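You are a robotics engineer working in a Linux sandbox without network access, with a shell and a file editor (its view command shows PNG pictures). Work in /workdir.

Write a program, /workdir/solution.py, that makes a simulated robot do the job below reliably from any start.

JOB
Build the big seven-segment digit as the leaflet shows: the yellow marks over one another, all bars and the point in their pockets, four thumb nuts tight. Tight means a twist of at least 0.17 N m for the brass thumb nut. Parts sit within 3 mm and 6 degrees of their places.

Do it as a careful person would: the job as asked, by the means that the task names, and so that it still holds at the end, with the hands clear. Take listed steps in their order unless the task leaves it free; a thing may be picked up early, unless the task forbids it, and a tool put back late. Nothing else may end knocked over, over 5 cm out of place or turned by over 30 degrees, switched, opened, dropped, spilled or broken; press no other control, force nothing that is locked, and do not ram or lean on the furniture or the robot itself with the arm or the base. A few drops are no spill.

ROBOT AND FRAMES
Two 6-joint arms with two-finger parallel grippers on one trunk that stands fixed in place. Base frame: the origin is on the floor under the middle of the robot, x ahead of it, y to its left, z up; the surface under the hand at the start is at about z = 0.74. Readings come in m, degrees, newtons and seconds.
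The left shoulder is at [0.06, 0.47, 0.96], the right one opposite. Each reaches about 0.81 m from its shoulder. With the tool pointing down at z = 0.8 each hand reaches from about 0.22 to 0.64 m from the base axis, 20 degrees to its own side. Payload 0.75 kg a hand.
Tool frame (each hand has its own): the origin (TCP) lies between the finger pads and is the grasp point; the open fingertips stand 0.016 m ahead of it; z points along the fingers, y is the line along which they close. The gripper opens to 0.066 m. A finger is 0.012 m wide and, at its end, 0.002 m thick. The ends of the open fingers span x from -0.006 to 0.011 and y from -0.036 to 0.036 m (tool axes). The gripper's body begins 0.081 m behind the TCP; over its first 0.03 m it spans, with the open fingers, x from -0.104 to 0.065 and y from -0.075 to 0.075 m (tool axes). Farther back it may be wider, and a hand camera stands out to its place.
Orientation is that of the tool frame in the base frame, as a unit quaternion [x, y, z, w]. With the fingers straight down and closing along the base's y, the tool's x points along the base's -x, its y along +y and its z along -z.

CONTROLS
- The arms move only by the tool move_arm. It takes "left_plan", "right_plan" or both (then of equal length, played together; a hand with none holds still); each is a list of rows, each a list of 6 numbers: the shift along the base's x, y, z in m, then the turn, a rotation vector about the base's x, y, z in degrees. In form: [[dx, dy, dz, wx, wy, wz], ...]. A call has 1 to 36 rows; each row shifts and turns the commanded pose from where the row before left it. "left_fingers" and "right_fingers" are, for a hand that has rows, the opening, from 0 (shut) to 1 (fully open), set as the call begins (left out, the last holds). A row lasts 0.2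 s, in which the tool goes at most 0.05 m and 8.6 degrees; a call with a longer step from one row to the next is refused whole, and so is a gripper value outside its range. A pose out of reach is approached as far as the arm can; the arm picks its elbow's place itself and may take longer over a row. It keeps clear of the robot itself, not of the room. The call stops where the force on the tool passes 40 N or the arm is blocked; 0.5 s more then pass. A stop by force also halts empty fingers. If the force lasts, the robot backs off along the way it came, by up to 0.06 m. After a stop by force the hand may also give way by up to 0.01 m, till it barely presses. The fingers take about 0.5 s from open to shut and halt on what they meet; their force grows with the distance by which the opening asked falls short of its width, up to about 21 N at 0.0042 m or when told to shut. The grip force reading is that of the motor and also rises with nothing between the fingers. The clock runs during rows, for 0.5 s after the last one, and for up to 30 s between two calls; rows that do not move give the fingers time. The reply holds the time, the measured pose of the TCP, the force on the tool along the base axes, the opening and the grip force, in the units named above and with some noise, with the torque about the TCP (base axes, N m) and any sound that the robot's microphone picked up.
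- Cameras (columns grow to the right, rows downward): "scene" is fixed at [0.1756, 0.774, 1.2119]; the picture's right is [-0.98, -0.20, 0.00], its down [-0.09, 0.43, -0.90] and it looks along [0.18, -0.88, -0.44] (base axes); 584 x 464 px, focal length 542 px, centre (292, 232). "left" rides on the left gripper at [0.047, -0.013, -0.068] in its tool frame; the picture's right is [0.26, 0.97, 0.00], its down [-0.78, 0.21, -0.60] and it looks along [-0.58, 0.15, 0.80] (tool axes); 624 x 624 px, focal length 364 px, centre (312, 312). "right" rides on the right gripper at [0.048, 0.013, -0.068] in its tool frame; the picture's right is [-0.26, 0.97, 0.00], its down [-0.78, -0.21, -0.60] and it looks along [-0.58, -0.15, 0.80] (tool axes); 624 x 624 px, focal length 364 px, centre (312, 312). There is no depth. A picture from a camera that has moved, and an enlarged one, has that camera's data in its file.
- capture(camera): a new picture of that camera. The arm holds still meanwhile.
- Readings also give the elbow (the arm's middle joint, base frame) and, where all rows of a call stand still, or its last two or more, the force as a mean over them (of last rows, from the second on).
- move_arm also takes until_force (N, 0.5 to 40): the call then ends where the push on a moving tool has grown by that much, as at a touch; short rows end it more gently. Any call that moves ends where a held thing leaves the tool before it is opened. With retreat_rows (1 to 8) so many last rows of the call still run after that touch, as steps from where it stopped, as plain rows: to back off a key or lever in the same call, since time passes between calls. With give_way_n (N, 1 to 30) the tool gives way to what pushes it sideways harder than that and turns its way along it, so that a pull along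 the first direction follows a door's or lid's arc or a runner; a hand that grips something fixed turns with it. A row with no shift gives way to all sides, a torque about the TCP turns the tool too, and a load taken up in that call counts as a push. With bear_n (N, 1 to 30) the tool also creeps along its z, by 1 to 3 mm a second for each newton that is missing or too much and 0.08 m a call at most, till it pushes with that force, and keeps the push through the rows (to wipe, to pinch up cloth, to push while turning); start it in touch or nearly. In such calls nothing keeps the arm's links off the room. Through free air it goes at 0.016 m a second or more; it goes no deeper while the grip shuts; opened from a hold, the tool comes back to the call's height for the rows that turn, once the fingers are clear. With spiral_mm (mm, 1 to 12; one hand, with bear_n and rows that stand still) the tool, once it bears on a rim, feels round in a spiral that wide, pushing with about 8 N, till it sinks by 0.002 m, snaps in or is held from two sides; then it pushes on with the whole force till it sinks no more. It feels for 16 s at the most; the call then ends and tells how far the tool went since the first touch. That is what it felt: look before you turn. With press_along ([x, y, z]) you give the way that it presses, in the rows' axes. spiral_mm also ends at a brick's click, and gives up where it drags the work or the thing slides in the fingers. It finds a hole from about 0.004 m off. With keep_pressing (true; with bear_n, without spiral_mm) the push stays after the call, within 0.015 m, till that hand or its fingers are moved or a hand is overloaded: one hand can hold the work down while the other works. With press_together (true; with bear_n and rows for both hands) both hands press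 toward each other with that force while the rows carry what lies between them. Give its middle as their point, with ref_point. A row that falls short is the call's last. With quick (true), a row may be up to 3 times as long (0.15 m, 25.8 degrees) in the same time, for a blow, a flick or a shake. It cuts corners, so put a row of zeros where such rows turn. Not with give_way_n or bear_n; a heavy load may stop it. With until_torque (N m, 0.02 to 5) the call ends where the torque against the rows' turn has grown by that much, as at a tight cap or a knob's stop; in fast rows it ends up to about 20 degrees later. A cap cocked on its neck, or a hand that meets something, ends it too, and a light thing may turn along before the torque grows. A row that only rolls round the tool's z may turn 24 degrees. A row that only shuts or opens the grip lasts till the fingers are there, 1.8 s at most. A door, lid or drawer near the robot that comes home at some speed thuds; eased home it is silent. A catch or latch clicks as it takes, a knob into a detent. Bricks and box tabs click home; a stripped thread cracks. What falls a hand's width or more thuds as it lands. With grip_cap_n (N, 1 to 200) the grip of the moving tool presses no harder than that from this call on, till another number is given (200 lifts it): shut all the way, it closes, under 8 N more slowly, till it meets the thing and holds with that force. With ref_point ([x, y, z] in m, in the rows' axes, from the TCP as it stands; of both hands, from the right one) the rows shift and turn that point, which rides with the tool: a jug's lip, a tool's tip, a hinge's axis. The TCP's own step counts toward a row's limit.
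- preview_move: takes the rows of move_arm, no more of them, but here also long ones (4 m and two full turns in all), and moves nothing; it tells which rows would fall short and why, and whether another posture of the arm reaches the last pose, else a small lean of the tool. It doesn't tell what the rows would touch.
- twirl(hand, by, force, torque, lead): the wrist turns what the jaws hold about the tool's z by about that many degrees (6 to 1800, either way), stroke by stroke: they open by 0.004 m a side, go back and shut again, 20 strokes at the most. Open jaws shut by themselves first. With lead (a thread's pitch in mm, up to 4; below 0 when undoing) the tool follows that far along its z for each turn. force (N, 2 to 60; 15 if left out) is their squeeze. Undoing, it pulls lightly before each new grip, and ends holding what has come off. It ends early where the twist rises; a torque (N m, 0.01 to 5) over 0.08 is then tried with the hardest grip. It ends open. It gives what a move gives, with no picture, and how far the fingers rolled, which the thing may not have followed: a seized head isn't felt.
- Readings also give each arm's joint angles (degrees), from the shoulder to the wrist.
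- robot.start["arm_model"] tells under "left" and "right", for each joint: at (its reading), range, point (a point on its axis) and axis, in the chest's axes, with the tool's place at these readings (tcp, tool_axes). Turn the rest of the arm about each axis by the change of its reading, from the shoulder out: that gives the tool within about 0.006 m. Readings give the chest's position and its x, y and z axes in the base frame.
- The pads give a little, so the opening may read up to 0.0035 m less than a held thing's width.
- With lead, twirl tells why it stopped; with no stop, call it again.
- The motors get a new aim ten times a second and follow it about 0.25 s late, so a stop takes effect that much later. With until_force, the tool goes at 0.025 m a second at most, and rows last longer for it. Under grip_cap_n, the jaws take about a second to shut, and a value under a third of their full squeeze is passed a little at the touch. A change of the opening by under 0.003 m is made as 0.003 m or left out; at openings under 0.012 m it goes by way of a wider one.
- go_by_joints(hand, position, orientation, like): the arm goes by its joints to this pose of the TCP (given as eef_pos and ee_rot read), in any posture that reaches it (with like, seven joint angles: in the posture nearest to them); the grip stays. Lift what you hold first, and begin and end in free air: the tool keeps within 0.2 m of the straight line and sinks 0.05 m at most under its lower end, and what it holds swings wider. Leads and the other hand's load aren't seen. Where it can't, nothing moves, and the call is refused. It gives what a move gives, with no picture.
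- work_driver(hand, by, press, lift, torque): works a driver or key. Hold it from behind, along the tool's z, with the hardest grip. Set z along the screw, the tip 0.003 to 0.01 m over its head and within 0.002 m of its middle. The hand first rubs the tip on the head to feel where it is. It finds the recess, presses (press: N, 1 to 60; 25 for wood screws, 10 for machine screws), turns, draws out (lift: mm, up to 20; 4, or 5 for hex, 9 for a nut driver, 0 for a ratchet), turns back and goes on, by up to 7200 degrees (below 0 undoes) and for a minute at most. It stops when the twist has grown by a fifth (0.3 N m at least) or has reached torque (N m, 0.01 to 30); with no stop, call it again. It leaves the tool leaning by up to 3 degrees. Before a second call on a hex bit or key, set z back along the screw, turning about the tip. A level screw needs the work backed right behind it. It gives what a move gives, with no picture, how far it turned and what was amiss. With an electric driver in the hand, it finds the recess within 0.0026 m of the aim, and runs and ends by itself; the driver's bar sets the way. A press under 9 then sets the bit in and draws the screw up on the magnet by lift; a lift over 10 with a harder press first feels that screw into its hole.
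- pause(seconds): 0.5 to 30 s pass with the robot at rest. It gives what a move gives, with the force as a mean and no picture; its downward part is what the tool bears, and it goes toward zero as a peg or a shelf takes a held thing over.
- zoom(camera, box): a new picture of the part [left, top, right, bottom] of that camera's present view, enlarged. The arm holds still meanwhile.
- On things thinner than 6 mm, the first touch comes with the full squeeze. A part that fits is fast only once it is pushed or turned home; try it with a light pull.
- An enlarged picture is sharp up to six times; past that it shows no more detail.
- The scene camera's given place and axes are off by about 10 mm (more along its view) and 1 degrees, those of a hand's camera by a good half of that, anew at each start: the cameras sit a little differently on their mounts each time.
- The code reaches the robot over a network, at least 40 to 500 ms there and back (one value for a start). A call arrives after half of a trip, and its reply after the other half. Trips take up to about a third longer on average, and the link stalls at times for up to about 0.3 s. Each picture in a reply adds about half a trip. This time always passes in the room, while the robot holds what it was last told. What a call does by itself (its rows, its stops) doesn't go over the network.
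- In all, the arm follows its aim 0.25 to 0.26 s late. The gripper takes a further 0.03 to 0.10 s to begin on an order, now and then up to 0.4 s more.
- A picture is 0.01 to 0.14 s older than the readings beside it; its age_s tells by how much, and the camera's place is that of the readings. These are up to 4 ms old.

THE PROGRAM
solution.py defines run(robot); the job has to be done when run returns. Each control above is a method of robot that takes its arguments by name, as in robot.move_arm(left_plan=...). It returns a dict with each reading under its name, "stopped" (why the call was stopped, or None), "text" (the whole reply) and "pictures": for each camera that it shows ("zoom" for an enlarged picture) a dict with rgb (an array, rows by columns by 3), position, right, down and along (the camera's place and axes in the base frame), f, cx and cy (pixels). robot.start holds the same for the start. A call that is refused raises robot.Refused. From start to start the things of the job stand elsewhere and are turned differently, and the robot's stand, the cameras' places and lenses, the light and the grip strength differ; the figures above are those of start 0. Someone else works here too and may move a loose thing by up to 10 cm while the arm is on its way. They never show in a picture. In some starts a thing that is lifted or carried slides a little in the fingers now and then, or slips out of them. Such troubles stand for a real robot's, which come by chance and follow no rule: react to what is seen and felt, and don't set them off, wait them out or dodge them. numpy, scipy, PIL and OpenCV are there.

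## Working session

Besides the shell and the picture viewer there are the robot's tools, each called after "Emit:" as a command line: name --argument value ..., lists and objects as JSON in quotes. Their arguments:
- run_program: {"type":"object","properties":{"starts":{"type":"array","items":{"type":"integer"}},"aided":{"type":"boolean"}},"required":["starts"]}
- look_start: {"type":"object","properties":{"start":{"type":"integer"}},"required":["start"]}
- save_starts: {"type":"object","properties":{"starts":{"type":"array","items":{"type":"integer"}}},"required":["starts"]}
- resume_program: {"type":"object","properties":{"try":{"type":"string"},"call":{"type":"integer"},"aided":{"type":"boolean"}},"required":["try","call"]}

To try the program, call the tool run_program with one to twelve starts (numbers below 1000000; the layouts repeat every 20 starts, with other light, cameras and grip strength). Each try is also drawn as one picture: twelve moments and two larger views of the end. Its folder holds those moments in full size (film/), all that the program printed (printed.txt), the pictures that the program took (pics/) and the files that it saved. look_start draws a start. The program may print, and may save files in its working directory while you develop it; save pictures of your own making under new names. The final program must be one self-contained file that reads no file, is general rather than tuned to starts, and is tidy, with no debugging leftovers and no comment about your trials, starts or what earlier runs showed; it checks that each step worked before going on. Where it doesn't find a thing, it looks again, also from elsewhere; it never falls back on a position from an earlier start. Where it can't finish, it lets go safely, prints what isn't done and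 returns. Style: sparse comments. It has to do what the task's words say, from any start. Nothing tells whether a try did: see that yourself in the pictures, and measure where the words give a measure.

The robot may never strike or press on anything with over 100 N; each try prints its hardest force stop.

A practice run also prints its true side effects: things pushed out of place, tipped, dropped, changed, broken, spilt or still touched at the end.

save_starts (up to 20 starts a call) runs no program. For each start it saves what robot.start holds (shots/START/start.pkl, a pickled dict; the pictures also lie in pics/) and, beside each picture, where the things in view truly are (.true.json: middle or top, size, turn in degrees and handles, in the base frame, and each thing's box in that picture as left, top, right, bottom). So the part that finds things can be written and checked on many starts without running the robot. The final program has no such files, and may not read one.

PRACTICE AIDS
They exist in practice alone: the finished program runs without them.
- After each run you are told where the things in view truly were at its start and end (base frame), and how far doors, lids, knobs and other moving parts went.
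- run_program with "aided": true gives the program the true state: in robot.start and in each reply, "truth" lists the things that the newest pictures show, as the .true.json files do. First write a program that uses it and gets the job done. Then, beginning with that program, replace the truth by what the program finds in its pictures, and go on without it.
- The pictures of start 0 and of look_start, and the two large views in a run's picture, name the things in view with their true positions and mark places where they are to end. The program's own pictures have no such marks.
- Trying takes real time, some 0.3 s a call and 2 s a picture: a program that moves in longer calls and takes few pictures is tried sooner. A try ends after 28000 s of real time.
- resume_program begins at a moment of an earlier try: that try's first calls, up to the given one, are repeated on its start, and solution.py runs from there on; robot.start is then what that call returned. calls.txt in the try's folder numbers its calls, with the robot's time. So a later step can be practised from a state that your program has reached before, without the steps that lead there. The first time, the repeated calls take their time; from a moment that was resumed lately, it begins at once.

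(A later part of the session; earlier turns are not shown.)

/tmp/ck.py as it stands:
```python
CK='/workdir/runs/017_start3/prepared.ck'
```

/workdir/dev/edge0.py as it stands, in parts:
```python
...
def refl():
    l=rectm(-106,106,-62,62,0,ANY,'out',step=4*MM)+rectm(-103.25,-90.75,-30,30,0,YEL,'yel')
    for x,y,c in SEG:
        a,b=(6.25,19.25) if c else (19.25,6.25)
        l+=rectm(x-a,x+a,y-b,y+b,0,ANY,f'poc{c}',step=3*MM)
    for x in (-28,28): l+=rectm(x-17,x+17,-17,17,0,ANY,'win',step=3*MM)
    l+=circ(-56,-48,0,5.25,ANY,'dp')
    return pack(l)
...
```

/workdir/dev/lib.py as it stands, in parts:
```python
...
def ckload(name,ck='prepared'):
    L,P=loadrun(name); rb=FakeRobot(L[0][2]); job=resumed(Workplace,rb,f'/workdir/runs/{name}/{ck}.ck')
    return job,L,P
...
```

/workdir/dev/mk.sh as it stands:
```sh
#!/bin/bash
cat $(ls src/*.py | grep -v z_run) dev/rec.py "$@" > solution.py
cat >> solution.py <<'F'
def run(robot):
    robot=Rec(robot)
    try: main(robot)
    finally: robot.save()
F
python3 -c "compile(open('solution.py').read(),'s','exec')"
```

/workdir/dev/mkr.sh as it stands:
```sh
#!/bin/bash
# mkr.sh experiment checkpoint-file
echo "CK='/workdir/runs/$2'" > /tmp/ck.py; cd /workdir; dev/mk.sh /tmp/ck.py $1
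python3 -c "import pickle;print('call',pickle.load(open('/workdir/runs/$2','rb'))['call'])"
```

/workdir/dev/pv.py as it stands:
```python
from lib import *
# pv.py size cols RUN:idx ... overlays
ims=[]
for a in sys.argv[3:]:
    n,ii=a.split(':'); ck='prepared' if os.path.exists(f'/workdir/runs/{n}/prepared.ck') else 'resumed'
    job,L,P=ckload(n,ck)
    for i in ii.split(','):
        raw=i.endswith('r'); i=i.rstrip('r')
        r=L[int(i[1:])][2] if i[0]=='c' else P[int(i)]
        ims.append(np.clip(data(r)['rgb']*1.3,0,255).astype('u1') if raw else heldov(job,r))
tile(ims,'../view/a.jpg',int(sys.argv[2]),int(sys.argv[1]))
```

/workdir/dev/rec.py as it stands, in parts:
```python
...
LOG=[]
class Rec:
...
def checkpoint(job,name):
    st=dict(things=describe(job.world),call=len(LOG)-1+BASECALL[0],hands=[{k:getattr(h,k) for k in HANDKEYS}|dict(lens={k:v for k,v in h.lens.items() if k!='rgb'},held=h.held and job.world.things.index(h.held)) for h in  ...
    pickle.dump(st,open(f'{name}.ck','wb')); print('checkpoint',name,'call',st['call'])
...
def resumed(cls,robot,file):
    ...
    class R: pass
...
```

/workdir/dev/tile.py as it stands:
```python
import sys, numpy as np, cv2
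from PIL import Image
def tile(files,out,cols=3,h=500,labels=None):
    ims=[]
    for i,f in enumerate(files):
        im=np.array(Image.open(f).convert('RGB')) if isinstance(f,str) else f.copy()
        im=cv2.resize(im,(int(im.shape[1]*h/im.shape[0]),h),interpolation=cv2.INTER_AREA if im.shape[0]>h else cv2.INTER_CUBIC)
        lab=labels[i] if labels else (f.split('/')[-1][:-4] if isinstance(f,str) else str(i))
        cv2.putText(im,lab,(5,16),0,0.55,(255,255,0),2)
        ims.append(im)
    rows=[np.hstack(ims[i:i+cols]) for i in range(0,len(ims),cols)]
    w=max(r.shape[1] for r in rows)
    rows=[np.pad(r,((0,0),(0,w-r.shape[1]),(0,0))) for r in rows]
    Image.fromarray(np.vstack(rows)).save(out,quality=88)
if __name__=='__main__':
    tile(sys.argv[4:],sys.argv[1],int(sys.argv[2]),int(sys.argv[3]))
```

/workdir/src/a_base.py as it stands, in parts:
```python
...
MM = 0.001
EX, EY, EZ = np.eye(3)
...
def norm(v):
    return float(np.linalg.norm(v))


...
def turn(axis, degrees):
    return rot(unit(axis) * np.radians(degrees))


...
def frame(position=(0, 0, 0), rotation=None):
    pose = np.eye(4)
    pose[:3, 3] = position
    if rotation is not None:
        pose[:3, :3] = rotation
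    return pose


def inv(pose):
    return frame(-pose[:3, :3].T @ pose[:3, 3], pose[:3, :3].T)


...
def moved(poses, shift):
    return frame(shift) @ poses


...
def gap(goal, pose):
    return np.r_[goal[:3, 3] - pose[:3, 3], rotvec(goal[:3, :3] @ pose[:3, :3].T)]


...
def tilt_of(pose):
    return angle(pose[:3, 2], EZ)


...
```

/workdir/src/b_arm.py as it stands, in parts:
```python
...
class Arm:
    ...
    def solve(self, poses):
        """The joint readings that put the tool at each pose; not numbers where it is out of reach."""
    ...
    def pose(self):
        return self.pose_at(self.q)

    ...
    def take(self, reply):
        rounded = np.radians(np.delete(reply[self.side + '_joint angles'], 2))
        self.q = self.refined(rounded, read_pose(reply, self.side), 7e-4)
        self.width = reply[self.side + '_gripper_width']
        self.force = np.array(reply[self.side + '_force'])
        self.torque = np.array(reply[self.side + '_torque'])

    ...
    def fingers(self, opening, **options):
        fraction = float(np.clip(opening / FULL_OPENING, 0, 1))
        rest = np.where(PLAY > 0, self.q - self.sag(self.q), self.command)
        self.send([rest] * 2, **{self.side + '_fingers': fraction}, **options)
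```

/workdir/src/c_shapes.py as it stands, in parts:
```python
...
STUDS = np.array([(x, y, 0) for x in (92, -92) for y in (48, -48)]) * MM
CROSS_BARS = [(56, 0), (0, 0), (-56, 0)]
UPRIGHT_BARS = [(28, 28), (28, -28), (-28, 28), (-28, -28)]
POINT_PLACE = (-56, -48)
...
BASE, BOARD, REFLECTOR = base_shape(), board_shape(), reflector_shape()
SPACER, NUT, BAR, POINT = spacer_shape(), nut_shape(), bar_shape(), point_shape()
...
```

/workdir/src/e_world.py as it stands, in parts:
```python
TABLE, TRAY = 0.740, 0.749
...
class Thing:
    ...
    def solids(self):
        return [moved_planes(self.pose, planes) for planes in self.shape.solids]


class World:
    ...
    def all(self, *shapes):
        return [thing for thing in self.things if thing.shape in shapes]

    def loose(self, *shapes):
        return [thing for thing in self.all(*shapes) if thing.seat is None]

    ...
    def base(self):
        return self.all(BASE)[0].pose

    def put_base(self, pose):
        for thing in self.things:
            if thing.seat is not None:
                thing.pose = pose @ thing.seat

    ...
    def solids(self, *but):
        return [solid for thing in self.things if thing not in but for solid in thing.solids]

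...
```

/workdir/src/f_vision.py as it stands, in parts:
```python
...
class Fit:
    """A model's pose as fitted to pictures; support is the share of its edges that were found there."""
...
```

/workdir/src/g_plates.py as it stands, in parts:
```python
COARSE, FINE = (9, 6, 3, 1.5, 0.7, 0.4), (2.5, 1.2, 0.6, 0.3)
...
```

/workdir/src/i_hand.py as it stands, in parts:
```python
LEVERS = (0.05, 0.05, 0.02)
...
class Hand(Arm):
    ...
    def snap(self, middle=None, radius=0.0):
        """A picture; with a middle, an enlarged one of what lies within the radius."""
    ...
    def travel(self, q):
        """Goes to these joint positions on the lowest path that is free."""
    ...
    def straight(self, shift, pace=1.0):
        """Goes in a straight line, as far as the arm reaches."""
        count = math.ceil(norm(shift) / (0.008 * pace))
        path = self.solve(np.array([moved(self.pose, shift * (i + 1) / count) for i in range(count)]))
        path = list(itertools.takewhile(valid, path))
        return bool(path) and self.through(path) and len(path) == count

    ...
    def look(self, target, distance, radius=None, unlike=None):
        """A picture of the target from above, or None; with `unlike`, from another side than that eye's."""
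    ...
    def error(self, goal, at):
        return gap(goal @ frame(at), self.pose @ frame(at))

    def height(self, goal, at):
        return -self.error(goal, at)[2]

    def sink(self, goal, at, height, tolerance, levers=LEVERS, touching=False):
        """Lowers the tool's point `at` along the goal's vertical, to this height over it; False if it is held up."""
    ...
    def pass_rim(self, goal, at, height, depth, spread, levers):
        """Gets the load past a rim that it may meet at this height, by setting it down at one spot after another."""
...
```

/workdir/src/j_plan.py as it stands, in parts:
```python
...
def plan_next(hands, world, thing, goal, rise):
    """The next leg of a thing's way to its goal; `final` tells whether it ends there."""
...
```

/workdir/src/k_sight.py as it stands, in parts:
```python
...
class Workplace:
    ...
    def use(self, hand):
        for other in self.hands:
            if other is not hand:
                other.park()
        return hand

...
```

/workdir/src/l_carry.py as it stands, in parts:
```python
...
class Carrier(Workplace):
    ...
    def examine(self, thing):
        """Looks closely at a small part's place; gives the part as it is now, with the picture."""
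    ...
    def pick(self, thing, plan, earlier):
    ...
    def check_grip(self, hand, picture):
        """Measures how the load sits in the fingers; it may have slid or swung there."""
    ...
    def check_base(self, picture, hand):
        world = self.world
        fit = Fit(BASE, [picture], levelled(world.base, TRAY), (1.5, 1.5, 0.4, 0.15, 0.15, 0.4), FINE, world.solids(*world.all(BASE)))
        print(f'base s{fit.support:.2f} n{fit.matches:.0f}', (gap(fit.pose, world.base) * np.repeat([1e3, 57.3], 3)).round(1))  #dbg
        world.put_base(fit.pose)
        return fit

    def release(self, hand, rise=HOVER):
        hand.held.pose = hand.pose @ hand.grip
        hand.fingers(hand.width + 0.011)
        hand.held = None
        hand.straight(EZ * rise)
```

View /workdir/runs/026_start11/film.png

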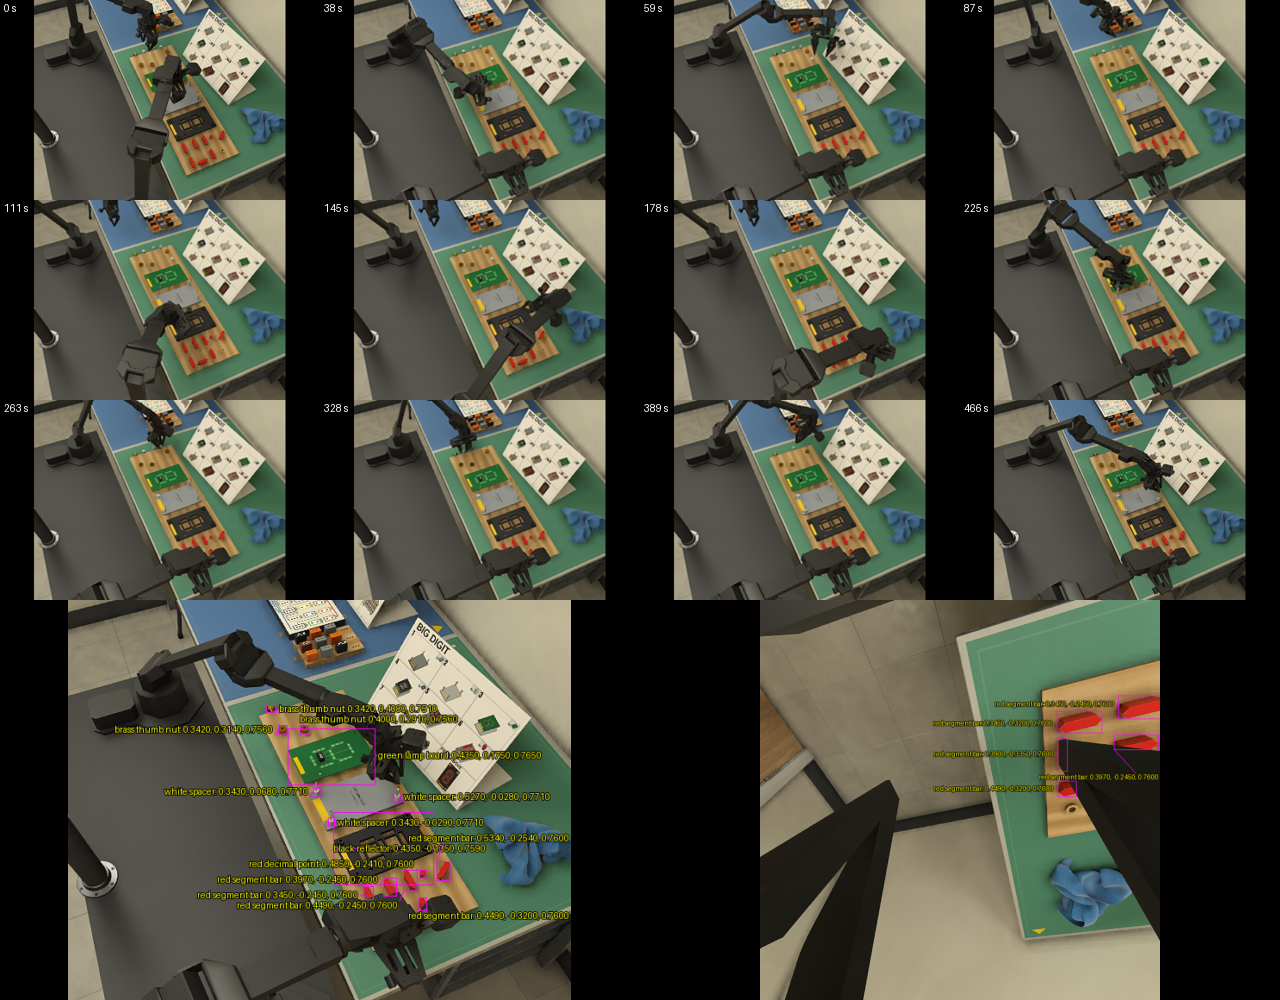

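```bash
cd /workdir
cat runs/026_start11/printed.txt | tail -30; ls runs/026_start11 runs/026_start11/film
```

```text
calibration left 20 2.2 4.1
calibration right 21 1.5 3.9
checkpoint prepared call 53
plan 2 True 0.0 0 pick spacer left s0.90 [-0.4 -0.1  1.1  0.3 -0.2  0.2] err [ 0.5 -0.6 -0.7  0.  -0.2 -0.3] w13.1
  grip s0.95 n54 [ 0.5  0.2 -0.8  0.2 -0.1  0. ] base s0.82 n79 [-0.2  0.7 -0.2  0.  -0.   0.1]
|  in True [-0.4 -0.1 -1.5 -0.7 -0.3  0.1] 70 86
plan 0 True 0.4 15 pick spacer left s1.00 [ 0.1  0.2  1.2 -0.  -0.3  0.1] err [ 0.4 -0.4  0.   0.  -0.2 -0.2] w13.3
  grip s0.92 n53 [ 0.7  0.2 -0.3  0.2 -0.4 -0. ] base s0.95 n118 [ 0.2 -0.6  0.1 -0.  -0.  -0. ]
|  in True [ 0.2 -0.3 -1.1 -0.1 -0.5 -0. ] 104 121
plan 3 True 0.5 7 pick spacer left s0.85 [-0.3  0.   1.1  0.4 -0.1 -0. ] err [-0.2  0.1  0.4  0.3 -0.5  0.1] w13.3
  grip s0.93 n58 [-0.8  0.1  0.3  0.6  0.1 -0.2] base s0.92 n93 [-0.5  0.8 -0.2  0.  -0.1 -0. ]
|[0.0 -1.0,0.2][0.3 -0.5,0.5]  in True [-0.9  0.3 -1.6  0.5 -0.   0.4] 140 165
plan 1 True 2.6 30 pick spacer left s0.81 [-0.2  0.4  0.7  0.6 -0.2  0. ] err [ 1.2 -0.1 -0.2 -0.  -0.5 -0.3] w13.0
  grip s0.94 n56 [ 0.3  0.1 -0.   0.6 -0.1 -0.3] base s0.94 n50 [ 0.1 -0.7  0.2  0.1  0.   0. ]
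[-0.6 -0.9,0.6][-1.1 -0.9,0.7]|  in True [-0.3 -0.3 -1.  -0.3 -0.2 -0.2] 186 212
checkpoint spacers call 214
runs/026_start11:
calls.txt
film
film.png
log.pkl
pics
prepared.ck
printed.txt
solution.py
spacers.ck

runs/026_start11/film:
00_0s.png
01_38s.png
02_59s.png
03_87s.png
04_111s.png
05_145s.png
06_178s.png
07_225s.png
08_263s.png
09_328s.png
10_389s.png
11_466s.png
```

```bash
cd /workdir && cat > dev/x13.py <<'E'
def E6(e): return (e*np.repeat([1e3,57.3],3)).round(1)
def main(robot):
    job=resumed(Carrier,robot,CK); W=job.world
    PL=(.06,.1,.1)
    for shape,z in ((BOARD,.032),(REFLECTOR,.0344)):
        t=W.all(shape)[0]; seat=frame(EZ*z)
        plan=plan_next(job.hands,W,t,W.base@seat,.06); h=job.use(plan.hand)
        print('plan',plan.final,h.side,round(plan.cost,1),round(180-tilt_of(plan.goal@plan.grasp)),plan.width)
        h.fingers(.066)
        h.travel(h.solve(moved(W.base@seat@plan.grasp,EZ*.06)))
        p=h.snap(); job.check_base(p,h)
        pic=job.look(t.middle,.24,hands=[h])
        f=Fit(shape,[pic],t.pose,(5,5,3,1,1,3),COARSE[1:],W.solids(t)); print('plate',round(f.support,2),E6(gap(f.pose,t.pose))); t.pose=f.pose
        job.pick(t,plan,pic)
        p=h.snap(); job.check_grip(h,p)
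        h.travel(h.solve(moved(W.base@seat@inv(h.grip),EZ*.055)))
        p=h.snap(); job.check_grip(h,p)
        goal=W.base@seat@inv(h.grip); at=h.grip[:3,3]
        tip=.068-z
        print(h.sink(goal,at,tip+.003,.6*MM,PL),E6(h.error(goal,at)))
        p=h.snap(); job.check_grip(h,p); goal=W.base@seat@inv(h.grip); at=h.grip[:3,3]
        checkpoint(job,shape.name[:4]+'_over')
        for hh in (tip+.002,tip-.006,tip-.011,tip-.018,0.001):
            print('\n',round(hh*1e3),h.sink(goal,at,hh,(.6 if hh>tip else 2)*MM,PL,hh<tip),E6(h.error(goal,at)),h.force,len(LOG))
            p=h.snap(); job.check_grip(h,p); print('  on base',E6(gap(t.pose,W.base@seat)))
        if t.pose[2,3]>TRAY+z+.004: return
        job.release(h,.06); t.seat=seat; t.pose=W.base@seat
        p=h.snap(); f=Fit(shape,[p],t.pose,(3,3,3,1,1,1),FINE); print('seated',round(f.support,2),E6(gap(f.pose,t.pose)))
        checkpoint(job,shape.name[:4])
E
dev/mkr.sh dev/x13.py 026_start11/spacers.ck
```

```text
call 214
```

Emit:
resume_program --try "026_start11" --call 214 --aided true

```text
start 11: the program ran to its end; ended at 614 s after 81 calls; force stops 0; side effects: none; picture: runs/027_start11/film.png
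truly, at the start (base frame, m): green lamp board middle [0.435, 0.175, 0.765], turned -90.0 degrees; black reflector middle [0.435, -0.135, 0.759], turned -90.0 degrees; red decimal point middle [0.485, -0.241, 0.76], turned 119.0 degrees; red segment bar middle [0.345, -0.245, 0.76], turned -90.0 degrees; red segment bar middle [0.345, -0.32, 0.76], turned -90.0 degrees; red segment bar middle [0.397, -0.245, 0.76], turned -90.0 degrees; red segment bar middle [0.39, -0.335, 0.76], turned 1.0 degrees; red segment bar middle [0.449, -0.245, 0.76], turned -90.0 degrees; red segment bar middle [0.449, -0.32, 0.76], turned -90.0 degrees; red segment bar middle [0.534, -0.254, 0.76], turned -145.0 degrees; white spacer middle [0.498, 0.396, 0.759], turned 91.0 degrees; white spacer middle [0.459, 0.415, 0.75], turned 26.0 degrees; white spacer middle [0.393, 0.409, 0.75], turned -162.0 degrees; white spacer middle [0.519, 0.282, 0.759], turned 90.0 degrees; brass thumb nut middle [0.342, 0.408, 0.751], turned -59.0 degrees; brass thumb nut middle [0.4, 0.291, 0.756], turned -7.0 degrees
truly, at the end (base frame, m): green lamp board middle [0.435, 0.02, 0.789], turned -90.0 degrees; black reflector middle [0.435, 0.02, 0.793], turned -90.0 degrees; red decimal point middle [0.485, -0.241, 0.76], turned 119.0 degrees; red segment bar middle [0.345, -0.245, 0.76], turned -90.0 degrees; red segment bar middle [0.345, -0.32, 0.76], turned -90.0 degrees; red segment bar middle [0.397, -0.245, 0.76], turned -90.0 degrees; red segment bar middle [0.39, -0.335, 0.76], turned 1.0 degrees; red segment bar middle [0.449, -0.245, 0.76], turned -90.0 degrees; red segment bar middle [0.449, -0.32, 0.76], turned -90.0 degrees; red segment bar middle [0.534, -0.254, 0.76], turned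 -146.0 degrees; brass thumb nut middle [0.342, 0.408, 0.751], turned -60.0 degrees; brass thumb nut middle [0.4, 0.291, 0.756], turned -8.0 degrees; brass thumb nut middle [0.342, 0.314, 0.756], turned 36.0 degrees; brass thumb nut middle [0.519, 0.35, 0.756], turned 90.0 degrees; digit base middle [0.435, 0.02, 0.783], turned -90.0 degrees; digit kit board middle [0.435, 0.02, 0.748], turned -90.0 degrees
 [ 0.4 -0.2  0.  -0.1 -0.1  0.1]
plate 0.9 [ 0.6 -1.7  1.5  0.2 -0.2 -0.1]
pick lamp board left s0.98 [-0.1  0.5 -0.1  0.1 -0.   0.1] err [ 0.2 -0.2  0.3  0.2 -0.3 -0.2] w13.3
  grip s0.95 n138 [-0.2  0.4 -0.   0.3  0.1 -0.1]   grip s0.93 n136 [-0.  0. -0.  0.  0. -0.] True [  0.5  -0.4 -37.5   0.   -0.2   0. ]
  grip s0.94 n137 [-0.  0.  0. -0.  0. -0.] checkpoint lamp_over call 238

 38 True [  0.4  -0.1 -36.6   0.1  -0.1  -0. ] [ 0.1 -0.4 -1.2] 26
  grip s0.93 n136 [-0.  0.  0. -0. -0. -0.]   on base [-0.7  0.6 36.4  0.1  0.2  0. ]

 30 True [  0.2   0.2 -30.5   0.2  -0.1  -0.1] [ 1.1 -1.4  0. ] 29
  grip s0.94 n137 [-0. -0.  0. -0.  0. -0.]   on base [-0.2  0.  29.9 -0.1  0.1  0.1]

 25 True [  0.3  -0.  -25.    0.2  -0.1  -0.1] [-0.9  1.9 -0.2] 32
  grip s0.93 n136 [-0.  0. -0. -0.  0. -0.]   on base [ 0.2  0.5 25.  -0.2  0.1  0.1]

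 18 True [  0.6  -0.3 -15.6  -0.   -0.2   0. ] [-3.1  3.7  0.4] 36
  grip s0.93 n137 [-0.   0.   0.1 -0.  -0.1 -0. ]   on base [-0.9  0.9 14.3  0.3  0.4  0. ]

 1 True [ 0.9 -0.7 -0.7 -0.1 -0.2  0. ] [-3.8  4.3 -0.4] 39
  grip s0.94 n137 [ 0.  -0.  -0.1  0.   0.1  0. ]   on base [-0.7  0.7  0.5  0.1  0.1 -0. ]
seated 0.95 [-1.   0.5 -0.1  0.3 -0.2 -0. ]
checkpoint lamp call 256
plan True right 1.7 15 0.022
base s0.86 n18 [ 0.3  0.1 -0.  -0.   0.2 -0.2]
plate 0.94 [ 0.4 -0.1 -0.   0.2  0.  -0. ]
pick reflector right s0.98 [-0.3 -0.2 -0.2 -0.3 -0.1  0. ] err [-1.  -0.7  0.3 -0.2 -0.2 -0.3] w21.5
  grip s0.97 n180 [ 0.   0.2 -0.1 -0.4  0.   0.2]   grip s0.97 n180 [-0. -0. -0. -0. -0. -0.] True [  0.1   0.1 -33.5   0.4  -0.5   0. ]
  grip s0.98 n181 [ 0.  0. -0.  0.  0. -0.] checkpoint refl_over call 282

 36 True [  0.1   0.1 -33.5   0.3  -0.5   0. ] [-1.1 -0.3 -1.4] 69
  grip s0.98 n181 [-0. -0. -0. -0.  0.  0.]   on base [-0.2 -0.7 33.1 -0.4  0.5 -0.1]

 28 True [ -0.2   0.8 -27.5   0.3  -0.2   0.1] [ 3.6  3.8 -2.8] 71
  grip s0.97 n179 [ 0. -0. -0. -0.  0.  0.]   on base [-0.2 -0.8 27.7 -0.3  0.2 -0.1]

 23 True [  0.5   0.8 -21.5   0.3  -0.4  -0.1] [-3.8 -2.7 -1.2] 73
  grip s0.97 n179 [ 0. -0. -0. -0. -0. -0.]   on base [-1.  -0.6 21.6 -0.3  0.4  0. ]

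 16 True [  0.6   0.8 -14.9   0.4  -0.4  -0. ] [-3.1 -4.6 -1.4] 75
  grip s0.97 n179 [-0.  0. -0.  0.  0. -0.]   on base [-0.7 -0.9 15.  -0.3  0.3 -0. ]

 1 True [ 0.4  0.4 -0.2  0.1 -0.1  0.1] [-2.4 -3.5 -0.5] 78
  grip s0.98 n182 [-0.   0.   0.1  0.1  0.   0. ]   on base [-0.5 -0.3  0.2 -0.1  0.2 -0.1]
seated 0.95 [-0.2 -0.3 -0.7 -0.1 -0.  -0.1]
checkpoint refl call 295
```

```bash
cd /workdir
cat > dev/x14.py <<'E'
def E6(e): return (e*np.repeat([1e3,57.3],3)).round(1)
def main(robot):
    job=resumed(Carrier,robot,CK); W=job.world; R=W.all(REFLECTOR)[0]
    BL=(.04,.04,.03)
    for i,(x,y) in enumerate(CROSS_BARS+UPRIGHT_BARS+[POINT_PLACE]):
        shape=BAR if i<7 else POINT
        seat=R.seat@frame((x*MM,y*MM,0),turn(EZ,90*(i<3)))
        t=min(W.loose(shape),key=lambda t:norm(t.middle-(W.base@seat)[:3,3]))
        t,pic=job.examine(t)
        plan=plan_next(job.hands,W,t,W.base@seat,.05); h=plan.hand
        print('plan',i,plan.final,h.side,round(plan.cost,1),round(180-tilt_of(plan.goal@plan.grasp)),plan.width,end=' ')
        job.pick(t,plan,pic)
        seat=inv(W.base)@plan.goal
        h.travel(h.solve(moved(W.base@seat@inv(h.grip),EZ*.04)))
        p=h.snap(); job.check_grip(h,p)
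        f=Fit(REFLECTOR,[p],R.pose,(1.5,1.5,.6,.2,.2,.4),FINE,W.solids(R,*W.all(BASE,BOARD,SPACER))); print(f'refl s{f.support:.2f} n{f.matches:.0f}',E6(gap(f.pose,R.pose)))
        W.put_base(f.pose@inv(R.seat))
        goal=W.base@seat@inv(h.grip); at=h.grip[:3,3]
        ok=h.pass_rim(goal,at,.010,.005,.6*MM,BL); print('|',end=''); ok=ok and h.sink(goal,at,.001,3*MM,BL,True); print('  in',ok,E6(h.error(goal,at)),h.force,len(LOG))
        if h.height(goal,at)>.003: h.snap(); h.straight(EZ*.03); return
        job.release(h,.05); t.seat=seat; t.pose=W.base@seat
        p=h.snap(); f=Fit(shape,[p],t.pose,(2,2,3,3,3,3),FINE,W.solids(t)); print('  seated',round(f.support,2),E6(gap(f.pose,t.pose)))
    checkpoint(job,'bars')
E
dev/mkr.sh dev/x14.py 027_start11/refl.ck
```

```text
call 295
```

Emit:
resume_program --try "027_start11" --call 295 --aided true

```text
start 11: the program ran to its end; ended at 1069 s after 249 calls; force stops 0; side effects: none; picture: runs/028_start11/film.png
truly, at the start (base frame, m): green lamp board middle [0.435, 0.175, 0.765], turned -90.0 degrees; black reflector middle [0.435, -0.135, 0.759], turned -90.0 degrees; red decimal point middle [0.485, -0.241, 0.76], turned 119.0 degrees; red segment bar middle [0.345, -0.245, 0.76], turned -90.0 degrees; red segment bar middle [0.345, -0.32, 0.76], turned -90.0 degrees; red segment bar middle [0.397, -0.245, 0.76], turned -90.0 degrees; red segment bar middle [0.39, -0.335, 0.76], turned 1.0 degrees; red segment bar middle [0.449, -0.245, 0.76], turned -90.0 degrees; red segment bar middle [0.449, -0.32, 0.76], turned -90.0 degrees; red segment bar middle [0.534, -0.254, 0.76], turned -145.0 degrees; white spacer middle [0.498, 0.396, 0.759], turned 91.0 degrees; white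 spacer middle [0.459, 0.415, 0.75], turned 26.0 degrees; white spacer middle [0.393, 0.409, 0.75], turned -162.0 degrees; white spacer middle [0.519, 0.282, 0.759], turned 90.0 degrees; brass thumb nut middle [0.342, 0.408, 0.751], turned -59.0 degrees; brass thumb nut middle [0.4, 0.291, 0.756], turned -7.0 degrees
truly, at the end (base frame, m): green lamp board middle [0.435, 0.02, 0.789], turned -90.0 degrees; black reflector middle [0.435, 0.02, 0.793], turned -90.0 degrees; red decimal point middle [0.379, -0.027, 0.794], turned 118.0 degrees; red segment bar middle [0.379, 0.02, 0.794], turned -90.0 degrees; red segment bar middle [0.435, 0.02, 0.794], turned -90.0 degrees; red segment bar middle [0.407, -0.007, 0.794], turned 0.0 degrees; red segment bar middle [0.491, 0.02, 0.794], turned -90.0 degrees; red segment bar middle [0.463, -0.008, 0.794], turned 179.0 degrees; red segment bar middle [0.331, -0.116, 0.76], turned -60.0 degrees; white spacer middle [0.527, -0.028, 0.771], turned -111.0 degrees; brass thumb nut middle [0.342, 0.408, 0.751], turned -61.0 degrees; brass thumb nut middle [0.4, 0.291, 0.756], turned -8.0 degrees; brass thumb nut middle [0.342, 0.314, 0.756], turned 36.0 degrees; brass thumb nut middle [0.519, 0.35, 0.756], turned 90.0 degrees; digit base middle [0.435, 0.02, 0.783], turned -90.0 degrees; digit kit board middle [0.435, 0.02, 0.748], turned -90.0 degrees
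4  2.   0.2] refl s0.94 n239 [-0.3 -0.3 -0.3 -0.1 -0.  -0.1]
|  in True [ 0.1 -0.1 -1.6 -0.2 -0.1  0. ] [ 0.6 -0.2  1.8] 31
  seated 0.85 [-0.2  0.7  2.6  3.3 -0.   0.8]
plan 1 True right 1.1 22 0.014 pick bar right s0.99 [ 0.2  0.3  1.2 -0.2  0.3  0.3] err [ 0.5  0.3  0.1 -0.1 -0.2 -0.2] w12.8
  grip s0.99 n48 [1.3 0.2 1.7 0.1 2.4 0.4] refl s0.93 n220 [-0.4 -0.5 -0.  -0.   0.   0.1]
|  in True [-0.  -0.8 -1.3 -0.5 -0.1  0.2] [-0.2 -0.7  1.5] 66
  seated 0.88 [ 0.3  1.2  2.7  3.1 -0.9 -0. ]
plan 2 True right 0.9 7 0.014 pick bar right s0.96 [ 1.   0.1  0.3 -0.9 -1.1  0. ] err [ 0.   0.3 -0.4  0.2 -0.2  0.1] w12.8
  grip s0.93 n47 [ 0.7  0.1 -0.9 -0.2 -0.5  0. ] refl s0.91 n193 [ 0.  -0.  -0.1 -0.  -0.1 -0. ]
|  in True [-0.6 -0.7 -1.1  0.6 -0.2 -0. ] [-3.2 -3.3  1.7] 96
  seated 0.89 [ 0.1  1.8  1.9  3.   0.7 -0.3]
plan 3 False right 3.6 0 0.014 pick bar right s0.98 [-0.  -0.3  0.6 -0.3 -0.5  0.3] err [ 0.4  0.5  0.6  0.5 -0.1  0.2] w12.8
  grip s0.92 n59 [ 1.1 -0.   0.6  0.6  0.5  0.2] refl s0.74 n11 [ 0.2 -0.6  0.3  0.  -0.   0.2]
|  in True [-0.   0.4 -0.7  0.7  0.   0.2] [-0.5 -2.   1.2] 122
  seated 0.95 [ 0.4  0.7  0.4  0.9 -0.1 -0.7]
plan 4 True right 1.1 23 0.014 pick bar right s0.98 [-0.1  0.2  0.3 -0.2 -0.2 -0.1] err [-0.2  0.5  0.1  0.1 -0.1 -0. ] w12.9
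  grip s0.82 n39 [ 1.6  0.6  0.7 -1.1  0.4 -1.1] refl s0.85 n187 [ 0.2  0.7 -0.1 -0.1  0.  -0.3]
|  in True [-1.1  0.2 -1.4  0.1 -0.3  0.5] [2.1 2.1 0.6] 155
  seated 0.8 [ 2.8  0.9  4.7  0.6 -8.1 -1.2]
plan 5 True right 3.0 30 0.014 pick bar right s0.98 [ 0.5  0.1  1.  -0.1 -0.7 -0.6] err [ 0.1  0.2 -0.2  0.2 -0.2 -0.4] w12.8
  grip s0.78 n35 [1.6 0.1 0.  0.1 1.  0.4] refl s0.97 n180 [-0.1  0.8 -0.2 -0.  -0.   0.1]
|  in True [-0.9  0.2 -1.  -0.4 -0.3 -0.3] [1.4 1.9 0.6] 187
  seated 0.81 [ 1.9  0.1  3.7 -0.6 -6.9 -0.2]
plan 6 True right 0.9 8 0.014 pick bar right s0.97 [ 0.7  0.2  1.2 -0.2 -0.5  0. ] err [ 0.8  0.9  2.1  0.6 -0.3  0.1] w12.8
  grip s0.92 n57 [ 2.1 -0.1 -0.4  0.4  0.5  0.2] refl s0.96 n132 [-0.   0.1  0.   0.  -0.  -0. ]
|  in True [-0.7 -0.  -0.3  0.3 -0.6  0.1] [1.6 1.9 1.4] 215
  seated 0.83 [ 1.4  0.8  1.5  0.9 -1.7  0.1]
plan 7 True right 0.0 0 0.014 pick point right s0.91 [-0.1 -0.1  0.1 -0.4 -0.3  0.4] err [-0.3 -0.3 -0.7 -0.  -0.2  0. ] w12.5
  grip s0.87 n42 [-1.3  0.   0.6  0.4  0.8  0. ] refl s0.86 n118 [-0.1  0.2 -0.2  0.   0.  -0. ]
|  in True [-0.7  0.7 -1.3  0.2 -0.4  0. ] [-2.7 -4.1  1.8] 247
  seated 0.91 [ 0.5 -0.2 -0.7 -0.3 -0.   1.5]
checkpoint bars call 544
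```

```bash
cd /workdir/dev && python3 - <<'E'
from lib import *
job,L,P=ckload('028_start11','resumed')
for i,r in enumerate(P): print(i,r['held'] and r['held'][0],end='; ')
for t in L[-1][2].get('truth',[]): print(t)
E
python3 pv.py 620 2 028_start11:3,19,-1,-1r
```

```text
0 None; 1 None; 2 bar; 3 None; 4 None; 5 None; 6 bar; 7 None; 8 None; 9 None; 10 bar; 11 None; 12 None; 13 None; 14 bar; 15 None; 16 None; 17 None; 18 bar; 19 None; 20 None; 21 None; 22 bar; 23 None; 24 None; 25 None; 26 bar; 27 None; 28 None; 29 None; 30 point; 31 None; {'name': 'green lamp board', 'centre': [0.435, 0.02, 0.789], 'size': [0.124, 0.212, 0.015], 'yaw': -90.0, 'tilt': 0, 'foot_top_z': [0.781, 0.796]}
{'name': 'black reflector', 'centre': [0.435, 0.02, 0.793], 'size': [0.124, 0.212, 0.02], 'yaw': -90.0, 'tilt': 0, 'foot_top_z': [0.783, 0.803]}
{'name': 'red decimal point', 'centre': [0.379, -0.027, 0.794], 'size': [0.014, 0.014, 0.022], 'yaw': 118.0, 'tilt': 0, 'foot_top_z': [0.783, 0.805]}
{'name': 'red segment bar', 'centre': [0.379, 0.02, 0.794], 'size': [0.052, 0.014, 0.022], 'yaw': -90.0, 'tilt': 0, 'foot_top_z': [0.783, 0.805]}
{'name': 'red segment bar', 'centre': [0.435, 0.02, 0.794], 'size': [0.052, 0.014, 0.022], 'yaw': -90.0, 'tilt': 0, 'foot_top_z': [0.783, 0.805]}
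{'name': 'red segment bar', 'centre': [0.407, -0.007, 0.794], 'size': [0.052, 0.014, 0.022], 'yaw': 0.0, 'tilt': 0, 'foot_top_z': [0.783, 0.805]}
{'name': 'red segment bar', 'centre': [0.491, 0.02, 0.794], 'size': [0.052, 0.014, 0.022], 'yaw': -90.0, 'tilt': 0, 'foot_top_z': [0.783, 0.805]}
{'name': 'red segment bar', 'centre': [0.463, -0.008, 0.794], 'size': [0.052, 0.014, 0.022], 'yaw': 179.0, 'tilt': 0, 'foot_top_z': [0.783, 0.805]}
{'name': 'red segment bar', 'centre': [0.331, -0.116, 0.76], 'size': [0.052, 0.014, 0.022], 'yaw': -60.0, 'tilt': 0, 'foot_top_z': [0.749, 0.771]}
{'name': 'white spacer', 'centre': [0.527, -0.028, 0.771], 'size': [0.015, 0.015, 0.02], 'yaw': -111.0, 'tilt': 0, 'foot_top_z': [0.761, 0.781]}
{'name': 'white spacer', 'centre': [0.343, -0.029, 0.771], 'size': [0.015, 0.015, 0.02], 'yaw': 4.0, 'tilt': 0, 'foot_top_z': [0.761, 0.781]}
{'name': 'white spacer', 'centre': [0.343, 0.068, 0.771], 'size': [0.015, 0.015, 0.02], 'yaw': 73.0, 'tilt': 0, 'foot_top_z': [0.761, 0.781]}
{'name': 'brass thumb nut', 'centre': [0.342, 0.408, 0.751], 'size': [0.025, 0.025, 0.015], 'yaw': -61.0, 'tilt': 58, 'foot_top_z': [0.733, 0.769]}
{'name': 'brass thumb nut', 'centre': [0.4, 0.291, 0.756], 'size': [0.025, 0.025, 0.015], 'yaw': -8.0, 'tilt': 0, 'foot_top_z': [0.749, 0.764]}
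{'name': 'brass thumb nut', 'centre': [0.342, 0.314, 0.756], 'size': [0.025, 0.025, 0.015], 'yaw': 36.0, 'tilt': 0, 'foot_top_z': [0.749, 0.764]}
{'name': 'digit base', 'centre': [0.435, 0.02, 0.783], 'size': [0.124, 0.216, 0.068], 'yaw': -90.0, 'tilt': 0, 'foot_top_z': [0.749, 0.817]}
```

View /workdir/view/a.jpg

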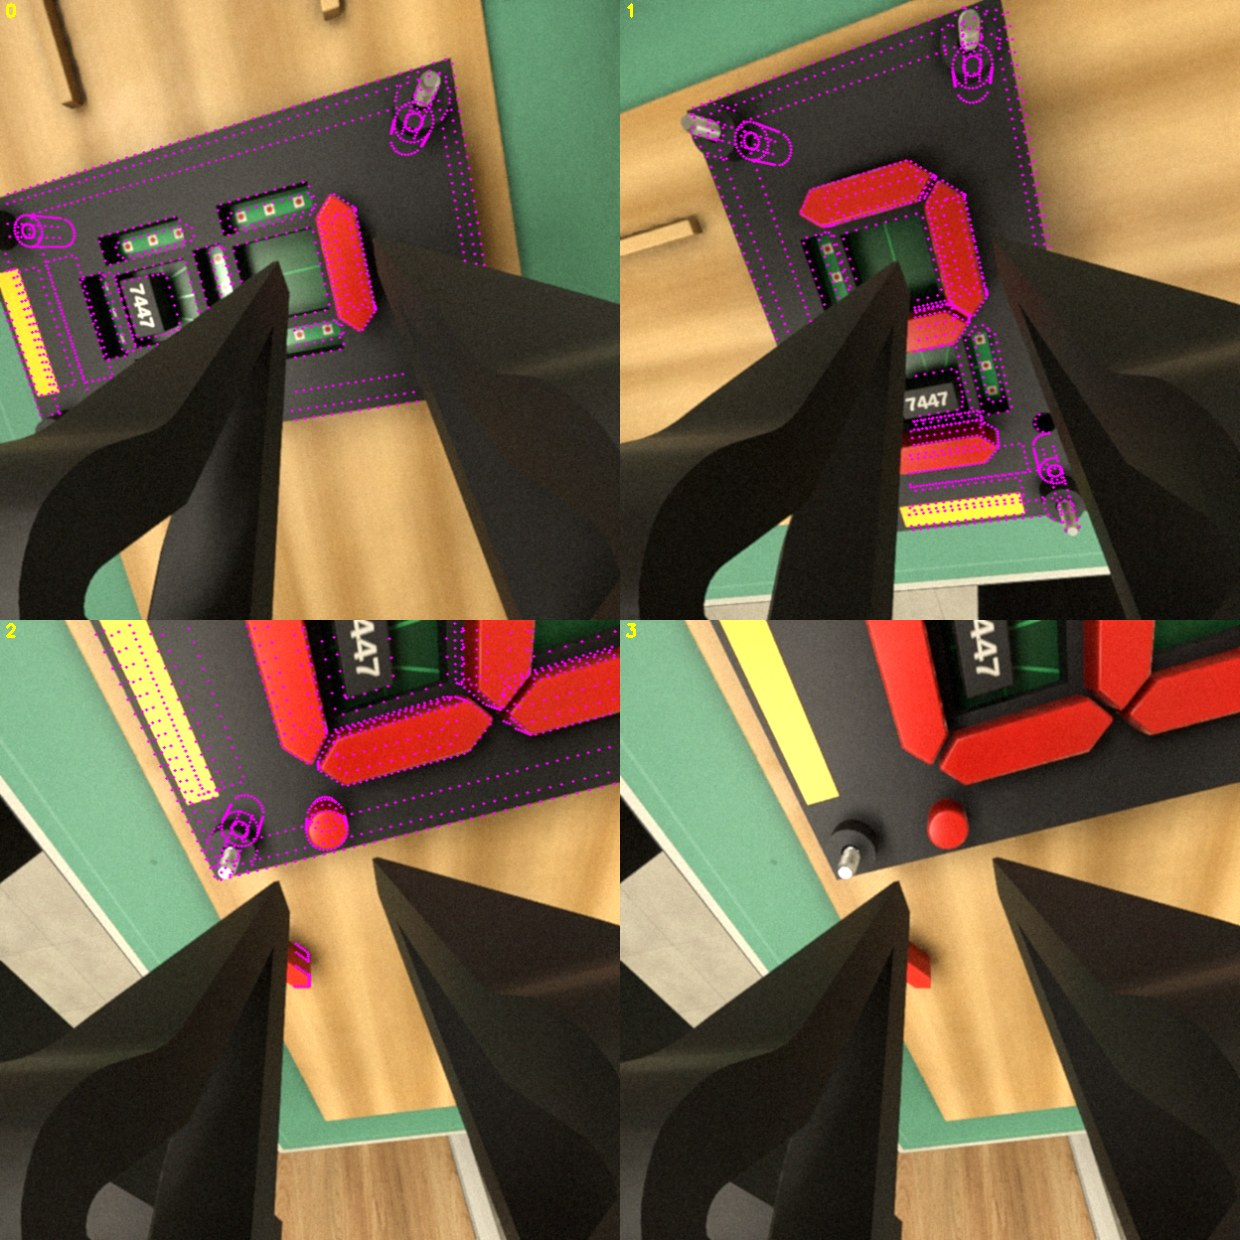

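```bash
cd /workdir
cat > dev/x15.py <<'E'
def E6(e): return (e*np.repeat([1e3,57.3],3)).round(1)
def main(robot):
    job=resumed(Carrier,robot,CK); W=job.world; R=W.all(REFLECTOR)[0]
    seat=frame(STUDS[2]+EZ*.066)
    t=min(W.loose(NUT),key=lambda t:tilt_of(t.pose)/100+norm(t.middle-(W.base@seat)[:3,3]))
    t,pic=job.examine(t)
    plan=plan_next(job.hands,W,t,W.base@seat,.04); h=plan.hand
    print('plan',plan.final,h.side,round(plan.cost,1),round(180-tilt_of(plan.goal@plan.grasp)),plan.width,end=' ')
    job.pick(t,plan,pic)
    seat=inv(W.base)@plan.goal
    h.travel(h.solve(moved(W.base@seat@inv(h.grip),EZ*.03)))
    p=h.snap(); job.check_grip(h,p)
    f=Fit(REFLECTOR,[p],R.pose,(1.5,1.5,.6,.2,.2,.4),FINE,W.solids(R,*W.all(BASE,BOARD,SPACER))); print(f'refl s{f.support:.2f} n{f.matches:.0f}',E6(gap(f.pose,R.pose)))
    W.put_base(f.pose@inv(R.seat))
    goal=W.base@seat@inv(h.grip); at=h.grip[:3,3]
    print(h.sink(goal,at,.004,.6*MM),E6(h.error(goal,at))); h.snap()
    checkpoint(job,'nut_over')
    print(h.sink(goal,at,-.011,2*MM,LEVERS,True),E6(h.error(goal,at)),h.force,len(LOG)); 
    p=h.snap(); job.check_grip(h,p); print(E6(gap(t.pose,W.base@seat)),np.degrees(h.q))
    checkpoint(job,'nut_on')
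    for k in range(4):
        r=robot.twirl(hand=h.side,by=720,force=15,torque=.25,lead=1.0); h.take(r); print(r['text'][:60],'...',r['text'][-300:]); print(E6(h.error(goal,at)),h.width)
        h.snap()
        for x in LOG[-1][2]['truth']:
            if 'nut' in x['name'] and x['centre'][2]>.78: print(x)
E
dev/mkr.sh dev/x15.py 028_start11/bars.ck
```

```text
call 544
```

Emit:
resume_program --try "028_start11" --call 544 --aided true

```text
start 11: the program ran to its end; ended at 1430 s after 35 calls; force stops 0; side effects: none; picture: runs/029_start11/film.png
truly, at the start (base frame, m): green lamp board middle [0.435, 0.175, 0.765], turned -90.0 degrees; black reflector middle [0.435, -0.135, 0.759], turned -90.0 degrees; red decimal point middle [0.485, -0.241, 0.76], turned 119.0 degrees; red segment bar middle [0.345, -0.245, 0.76], turned -90.0 degrees; red segment bar middle [0.345, -0.32, 0.76], turned -90.0 degrees; red segment bar middle [0.397, -0.245, 0.76], turned -90.0 degrees; red segment bar middle [0.39, -0.335, 0.76], turned 1.0 degrees; red segment bar middle [0.449, -0.245, 0.76], turned -90.0 degrees; red segment bar middle [0.449, -0.32, 0.76], turned -90.0 degrees; red segment bar middle [0.534, -0.254, 0.76], turned -145.0 degrees; white spacer middle [0.498, 0.396, 0.759], turned 91.0 degrees; white spacer middle [0.459, 0.415, 0.75], turned 26.0 degrees; white spacer middle [0.393, 0.409, 0.75], turned -162.0 degrees; white spacer middle [0.519, 0.282, 0.759], turned 90.0 degrees; brass thumb nut middle [0.342, 0.408, 0.751], turned -59.0 degrees; brass thumb nut middle [0.4, 0.291, 0.756], turned -7.0 degrees
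truly, at the end (base frame, m): green lamp board middle [0.435, 0.02, 0.789], turned -90.0 degrees; black reflector middle [0.436, 0.02, 0.793], turned -90.0 degrees; red decimal point middle [0.379, -0.028, 0.794], turned 119.0 degrees; red segment bar middle [0.379, 0.02, 0.794], turned -90.0 degrees; red segment bar middle [0.407, 0.048, 0.794], turned 0.0 degrees; red segment bar middle [0.435, 0.02, 0.794], turned -90.0 degrees; red segment bar middle [0.407, -0.008, 0.794], turned 0.0 degrees; red segment bar middle [0.491, 0.02, 0.794], turned -90.0 degrees; red segment bar middle [0.463, -0.012, 0.799], turned 180.0 degrees; red segment bar middle [0.33, -0.116, 0.76], turned -60.0 degrees; brass thumb nut middle [0.342, 0.408, 0.751], turned -61.0 degrees; brass thumb nut middle [0.343, 0.068, 0.813], turned -158.0 degrees; brass thumb nut middle [0.342, 0.314, 0.756], turned 36.0 degrees; brass thumb nut middle [0.519, 0.35, 0.756], turned 90.0 degrees; digit base middle [0.435, 0.02, 0.783], turned -90.0 degrees; digit kit board middle [0.435, 0.02, 0.748], turned -90.0 degrees
0.2 -3.4 -0.6 -0.  -0.3]
checkpoint nut_over call 568
False [-0.4  0.7  4.8  0.1  0.4  0.6] [-3.8  4.6 11. ] 27
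  grip s0.97 n83 [ 0.2 -0.1 -0.3  0.1  0.4 -1.8] [ 0.3 -0.8 -4.5 -0.1 -0.   1.1] [55.82 35.72 82.23 -1.42 59.6  22.9 ]
checkpoint nut_on call 571
time: 1200.1
left_eef_pos: [0.3371, 0.064, 0.8116]
left_ee_r ... .01, -0.02]
right_gripper_width: 0.0235
right_grasp_force: 0.0
right_joint angles: [5.8, -27.9, 0.0, 128.4, 0.2, 81.5, 6.4]
right_elbow: [-0.027, -0.479, 1.2532]
chest position: [-0.0001, 0.0001, 0.9598]
chest axes: [[1.0, 0.0, 0.0], [0.0, 1.0, 0.0], [0.0, 0.0, 1.0]]
fingers rolled: 335.0
strokes: 5
[   2.     0.4   21.9    0.2   -0.1 -176.6] 0.066
{'name': 'brass thumb nut', 'centre': [0.343, 0.068, 0.816], 'size': [0.025, 0.025, 0.015], 'yaw': 35.0, 'tilt': 0, 'foot_top_z': [0.808, 0.823]}
time: 1276.7
left_eef_pos: [0.3426, 0.0601, 0.8087]
left_ee_ ... -0.02, 0.0]
right_gripper_width: 0.0235
right_grasp_force: 0.0
right_joint angles: [5.8, -27.9, 0.0, 128.4, 0.2, 81.5, 6.4]
right_elbow: [-0.027, -0.479, 1.2532]
chest position: [-0.0001, 0.0001, 0.9598]
chest axes: [[1.0, 0.0, 0.0], [0.0, 1.0, 0.0], [0.0, 0.0, 1.0]]
fingers rolled: 315.0
strokes: 3
[  -3.6    4.1   24.8    0.5    0.3 -179.7] 0.0659
{'name': 'brass thumb nut', 'centre': [0.343, 0.068, 0.815], 'size': [0.025, 0.025, 0.015], 'yaw': 83.0, 'tilt': 0, 'foot_top_z': [0.808, 0.823]}
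time: 1342.4
left_eef_pos: [0.3407, 0.0599, 0.8118]
left_ee_ ... .02, -0.02]
right_gripper_width: 0.0235
right_grasp_force: 0.1
right_joint angles: [5.8, -27.9, 0.0, 128.4, 0.2, 81.5, 6.4]
right_elbow: [-0.027, -0.479, 1.2532]
chest position: [-0.0001, 0.0001, 0.9598]
chest axes: [[1.0, 0.0, 0.0], [0.0, 1.0, 0.0], [0.0, 0.0, 1.0]]
fingers rolled: 243.0
strokes: 4
[-0.6  0.9 21.6 -0.9  0.5 63.3] 0.0659
{'name': 'brass thumb nut', 'centre': [0.343, 0.068, 0.814], 'size': [0.025, 0.025, 0.015], 'yaw': 156.0, 'tilt': 0, 'foot_top_z': [0.807, 0.822]}
time: 1429.2
left_eef_pos: [0.3428, 0.0602, 0.8081]
left_ee_ ... 0.03, 0.02]
right_gripper_width: 0.0235
right_grasp_force: 0.1
right_joint angles: [5.8, -27.9, 0.0, 128.4, 0.2, 81.5, 6.4]
right_elbow: [-0.027, -0.479, 1.2532]
chest position: [-0.0001, 0.0001, 0.9598]
chest axes: [[1.0, 0.0, 0.0], [0.0, 1.0, 0.0], [0.0, 0.0, 1.0]]
fingers rolled: 292.0
strokes: 7
[  -3.1    4.2   25.3   -0.4    1.2 -161.7] 0.0655
{'name': 'brass thumb nut', 'centre': [0.343, 0.068, 0.813], 'size': [0.025, 0.025, 0.015], 'yaw': -158.0, 'tilt': 0, 'foot_top_z': [0.806, 0.821]}
```

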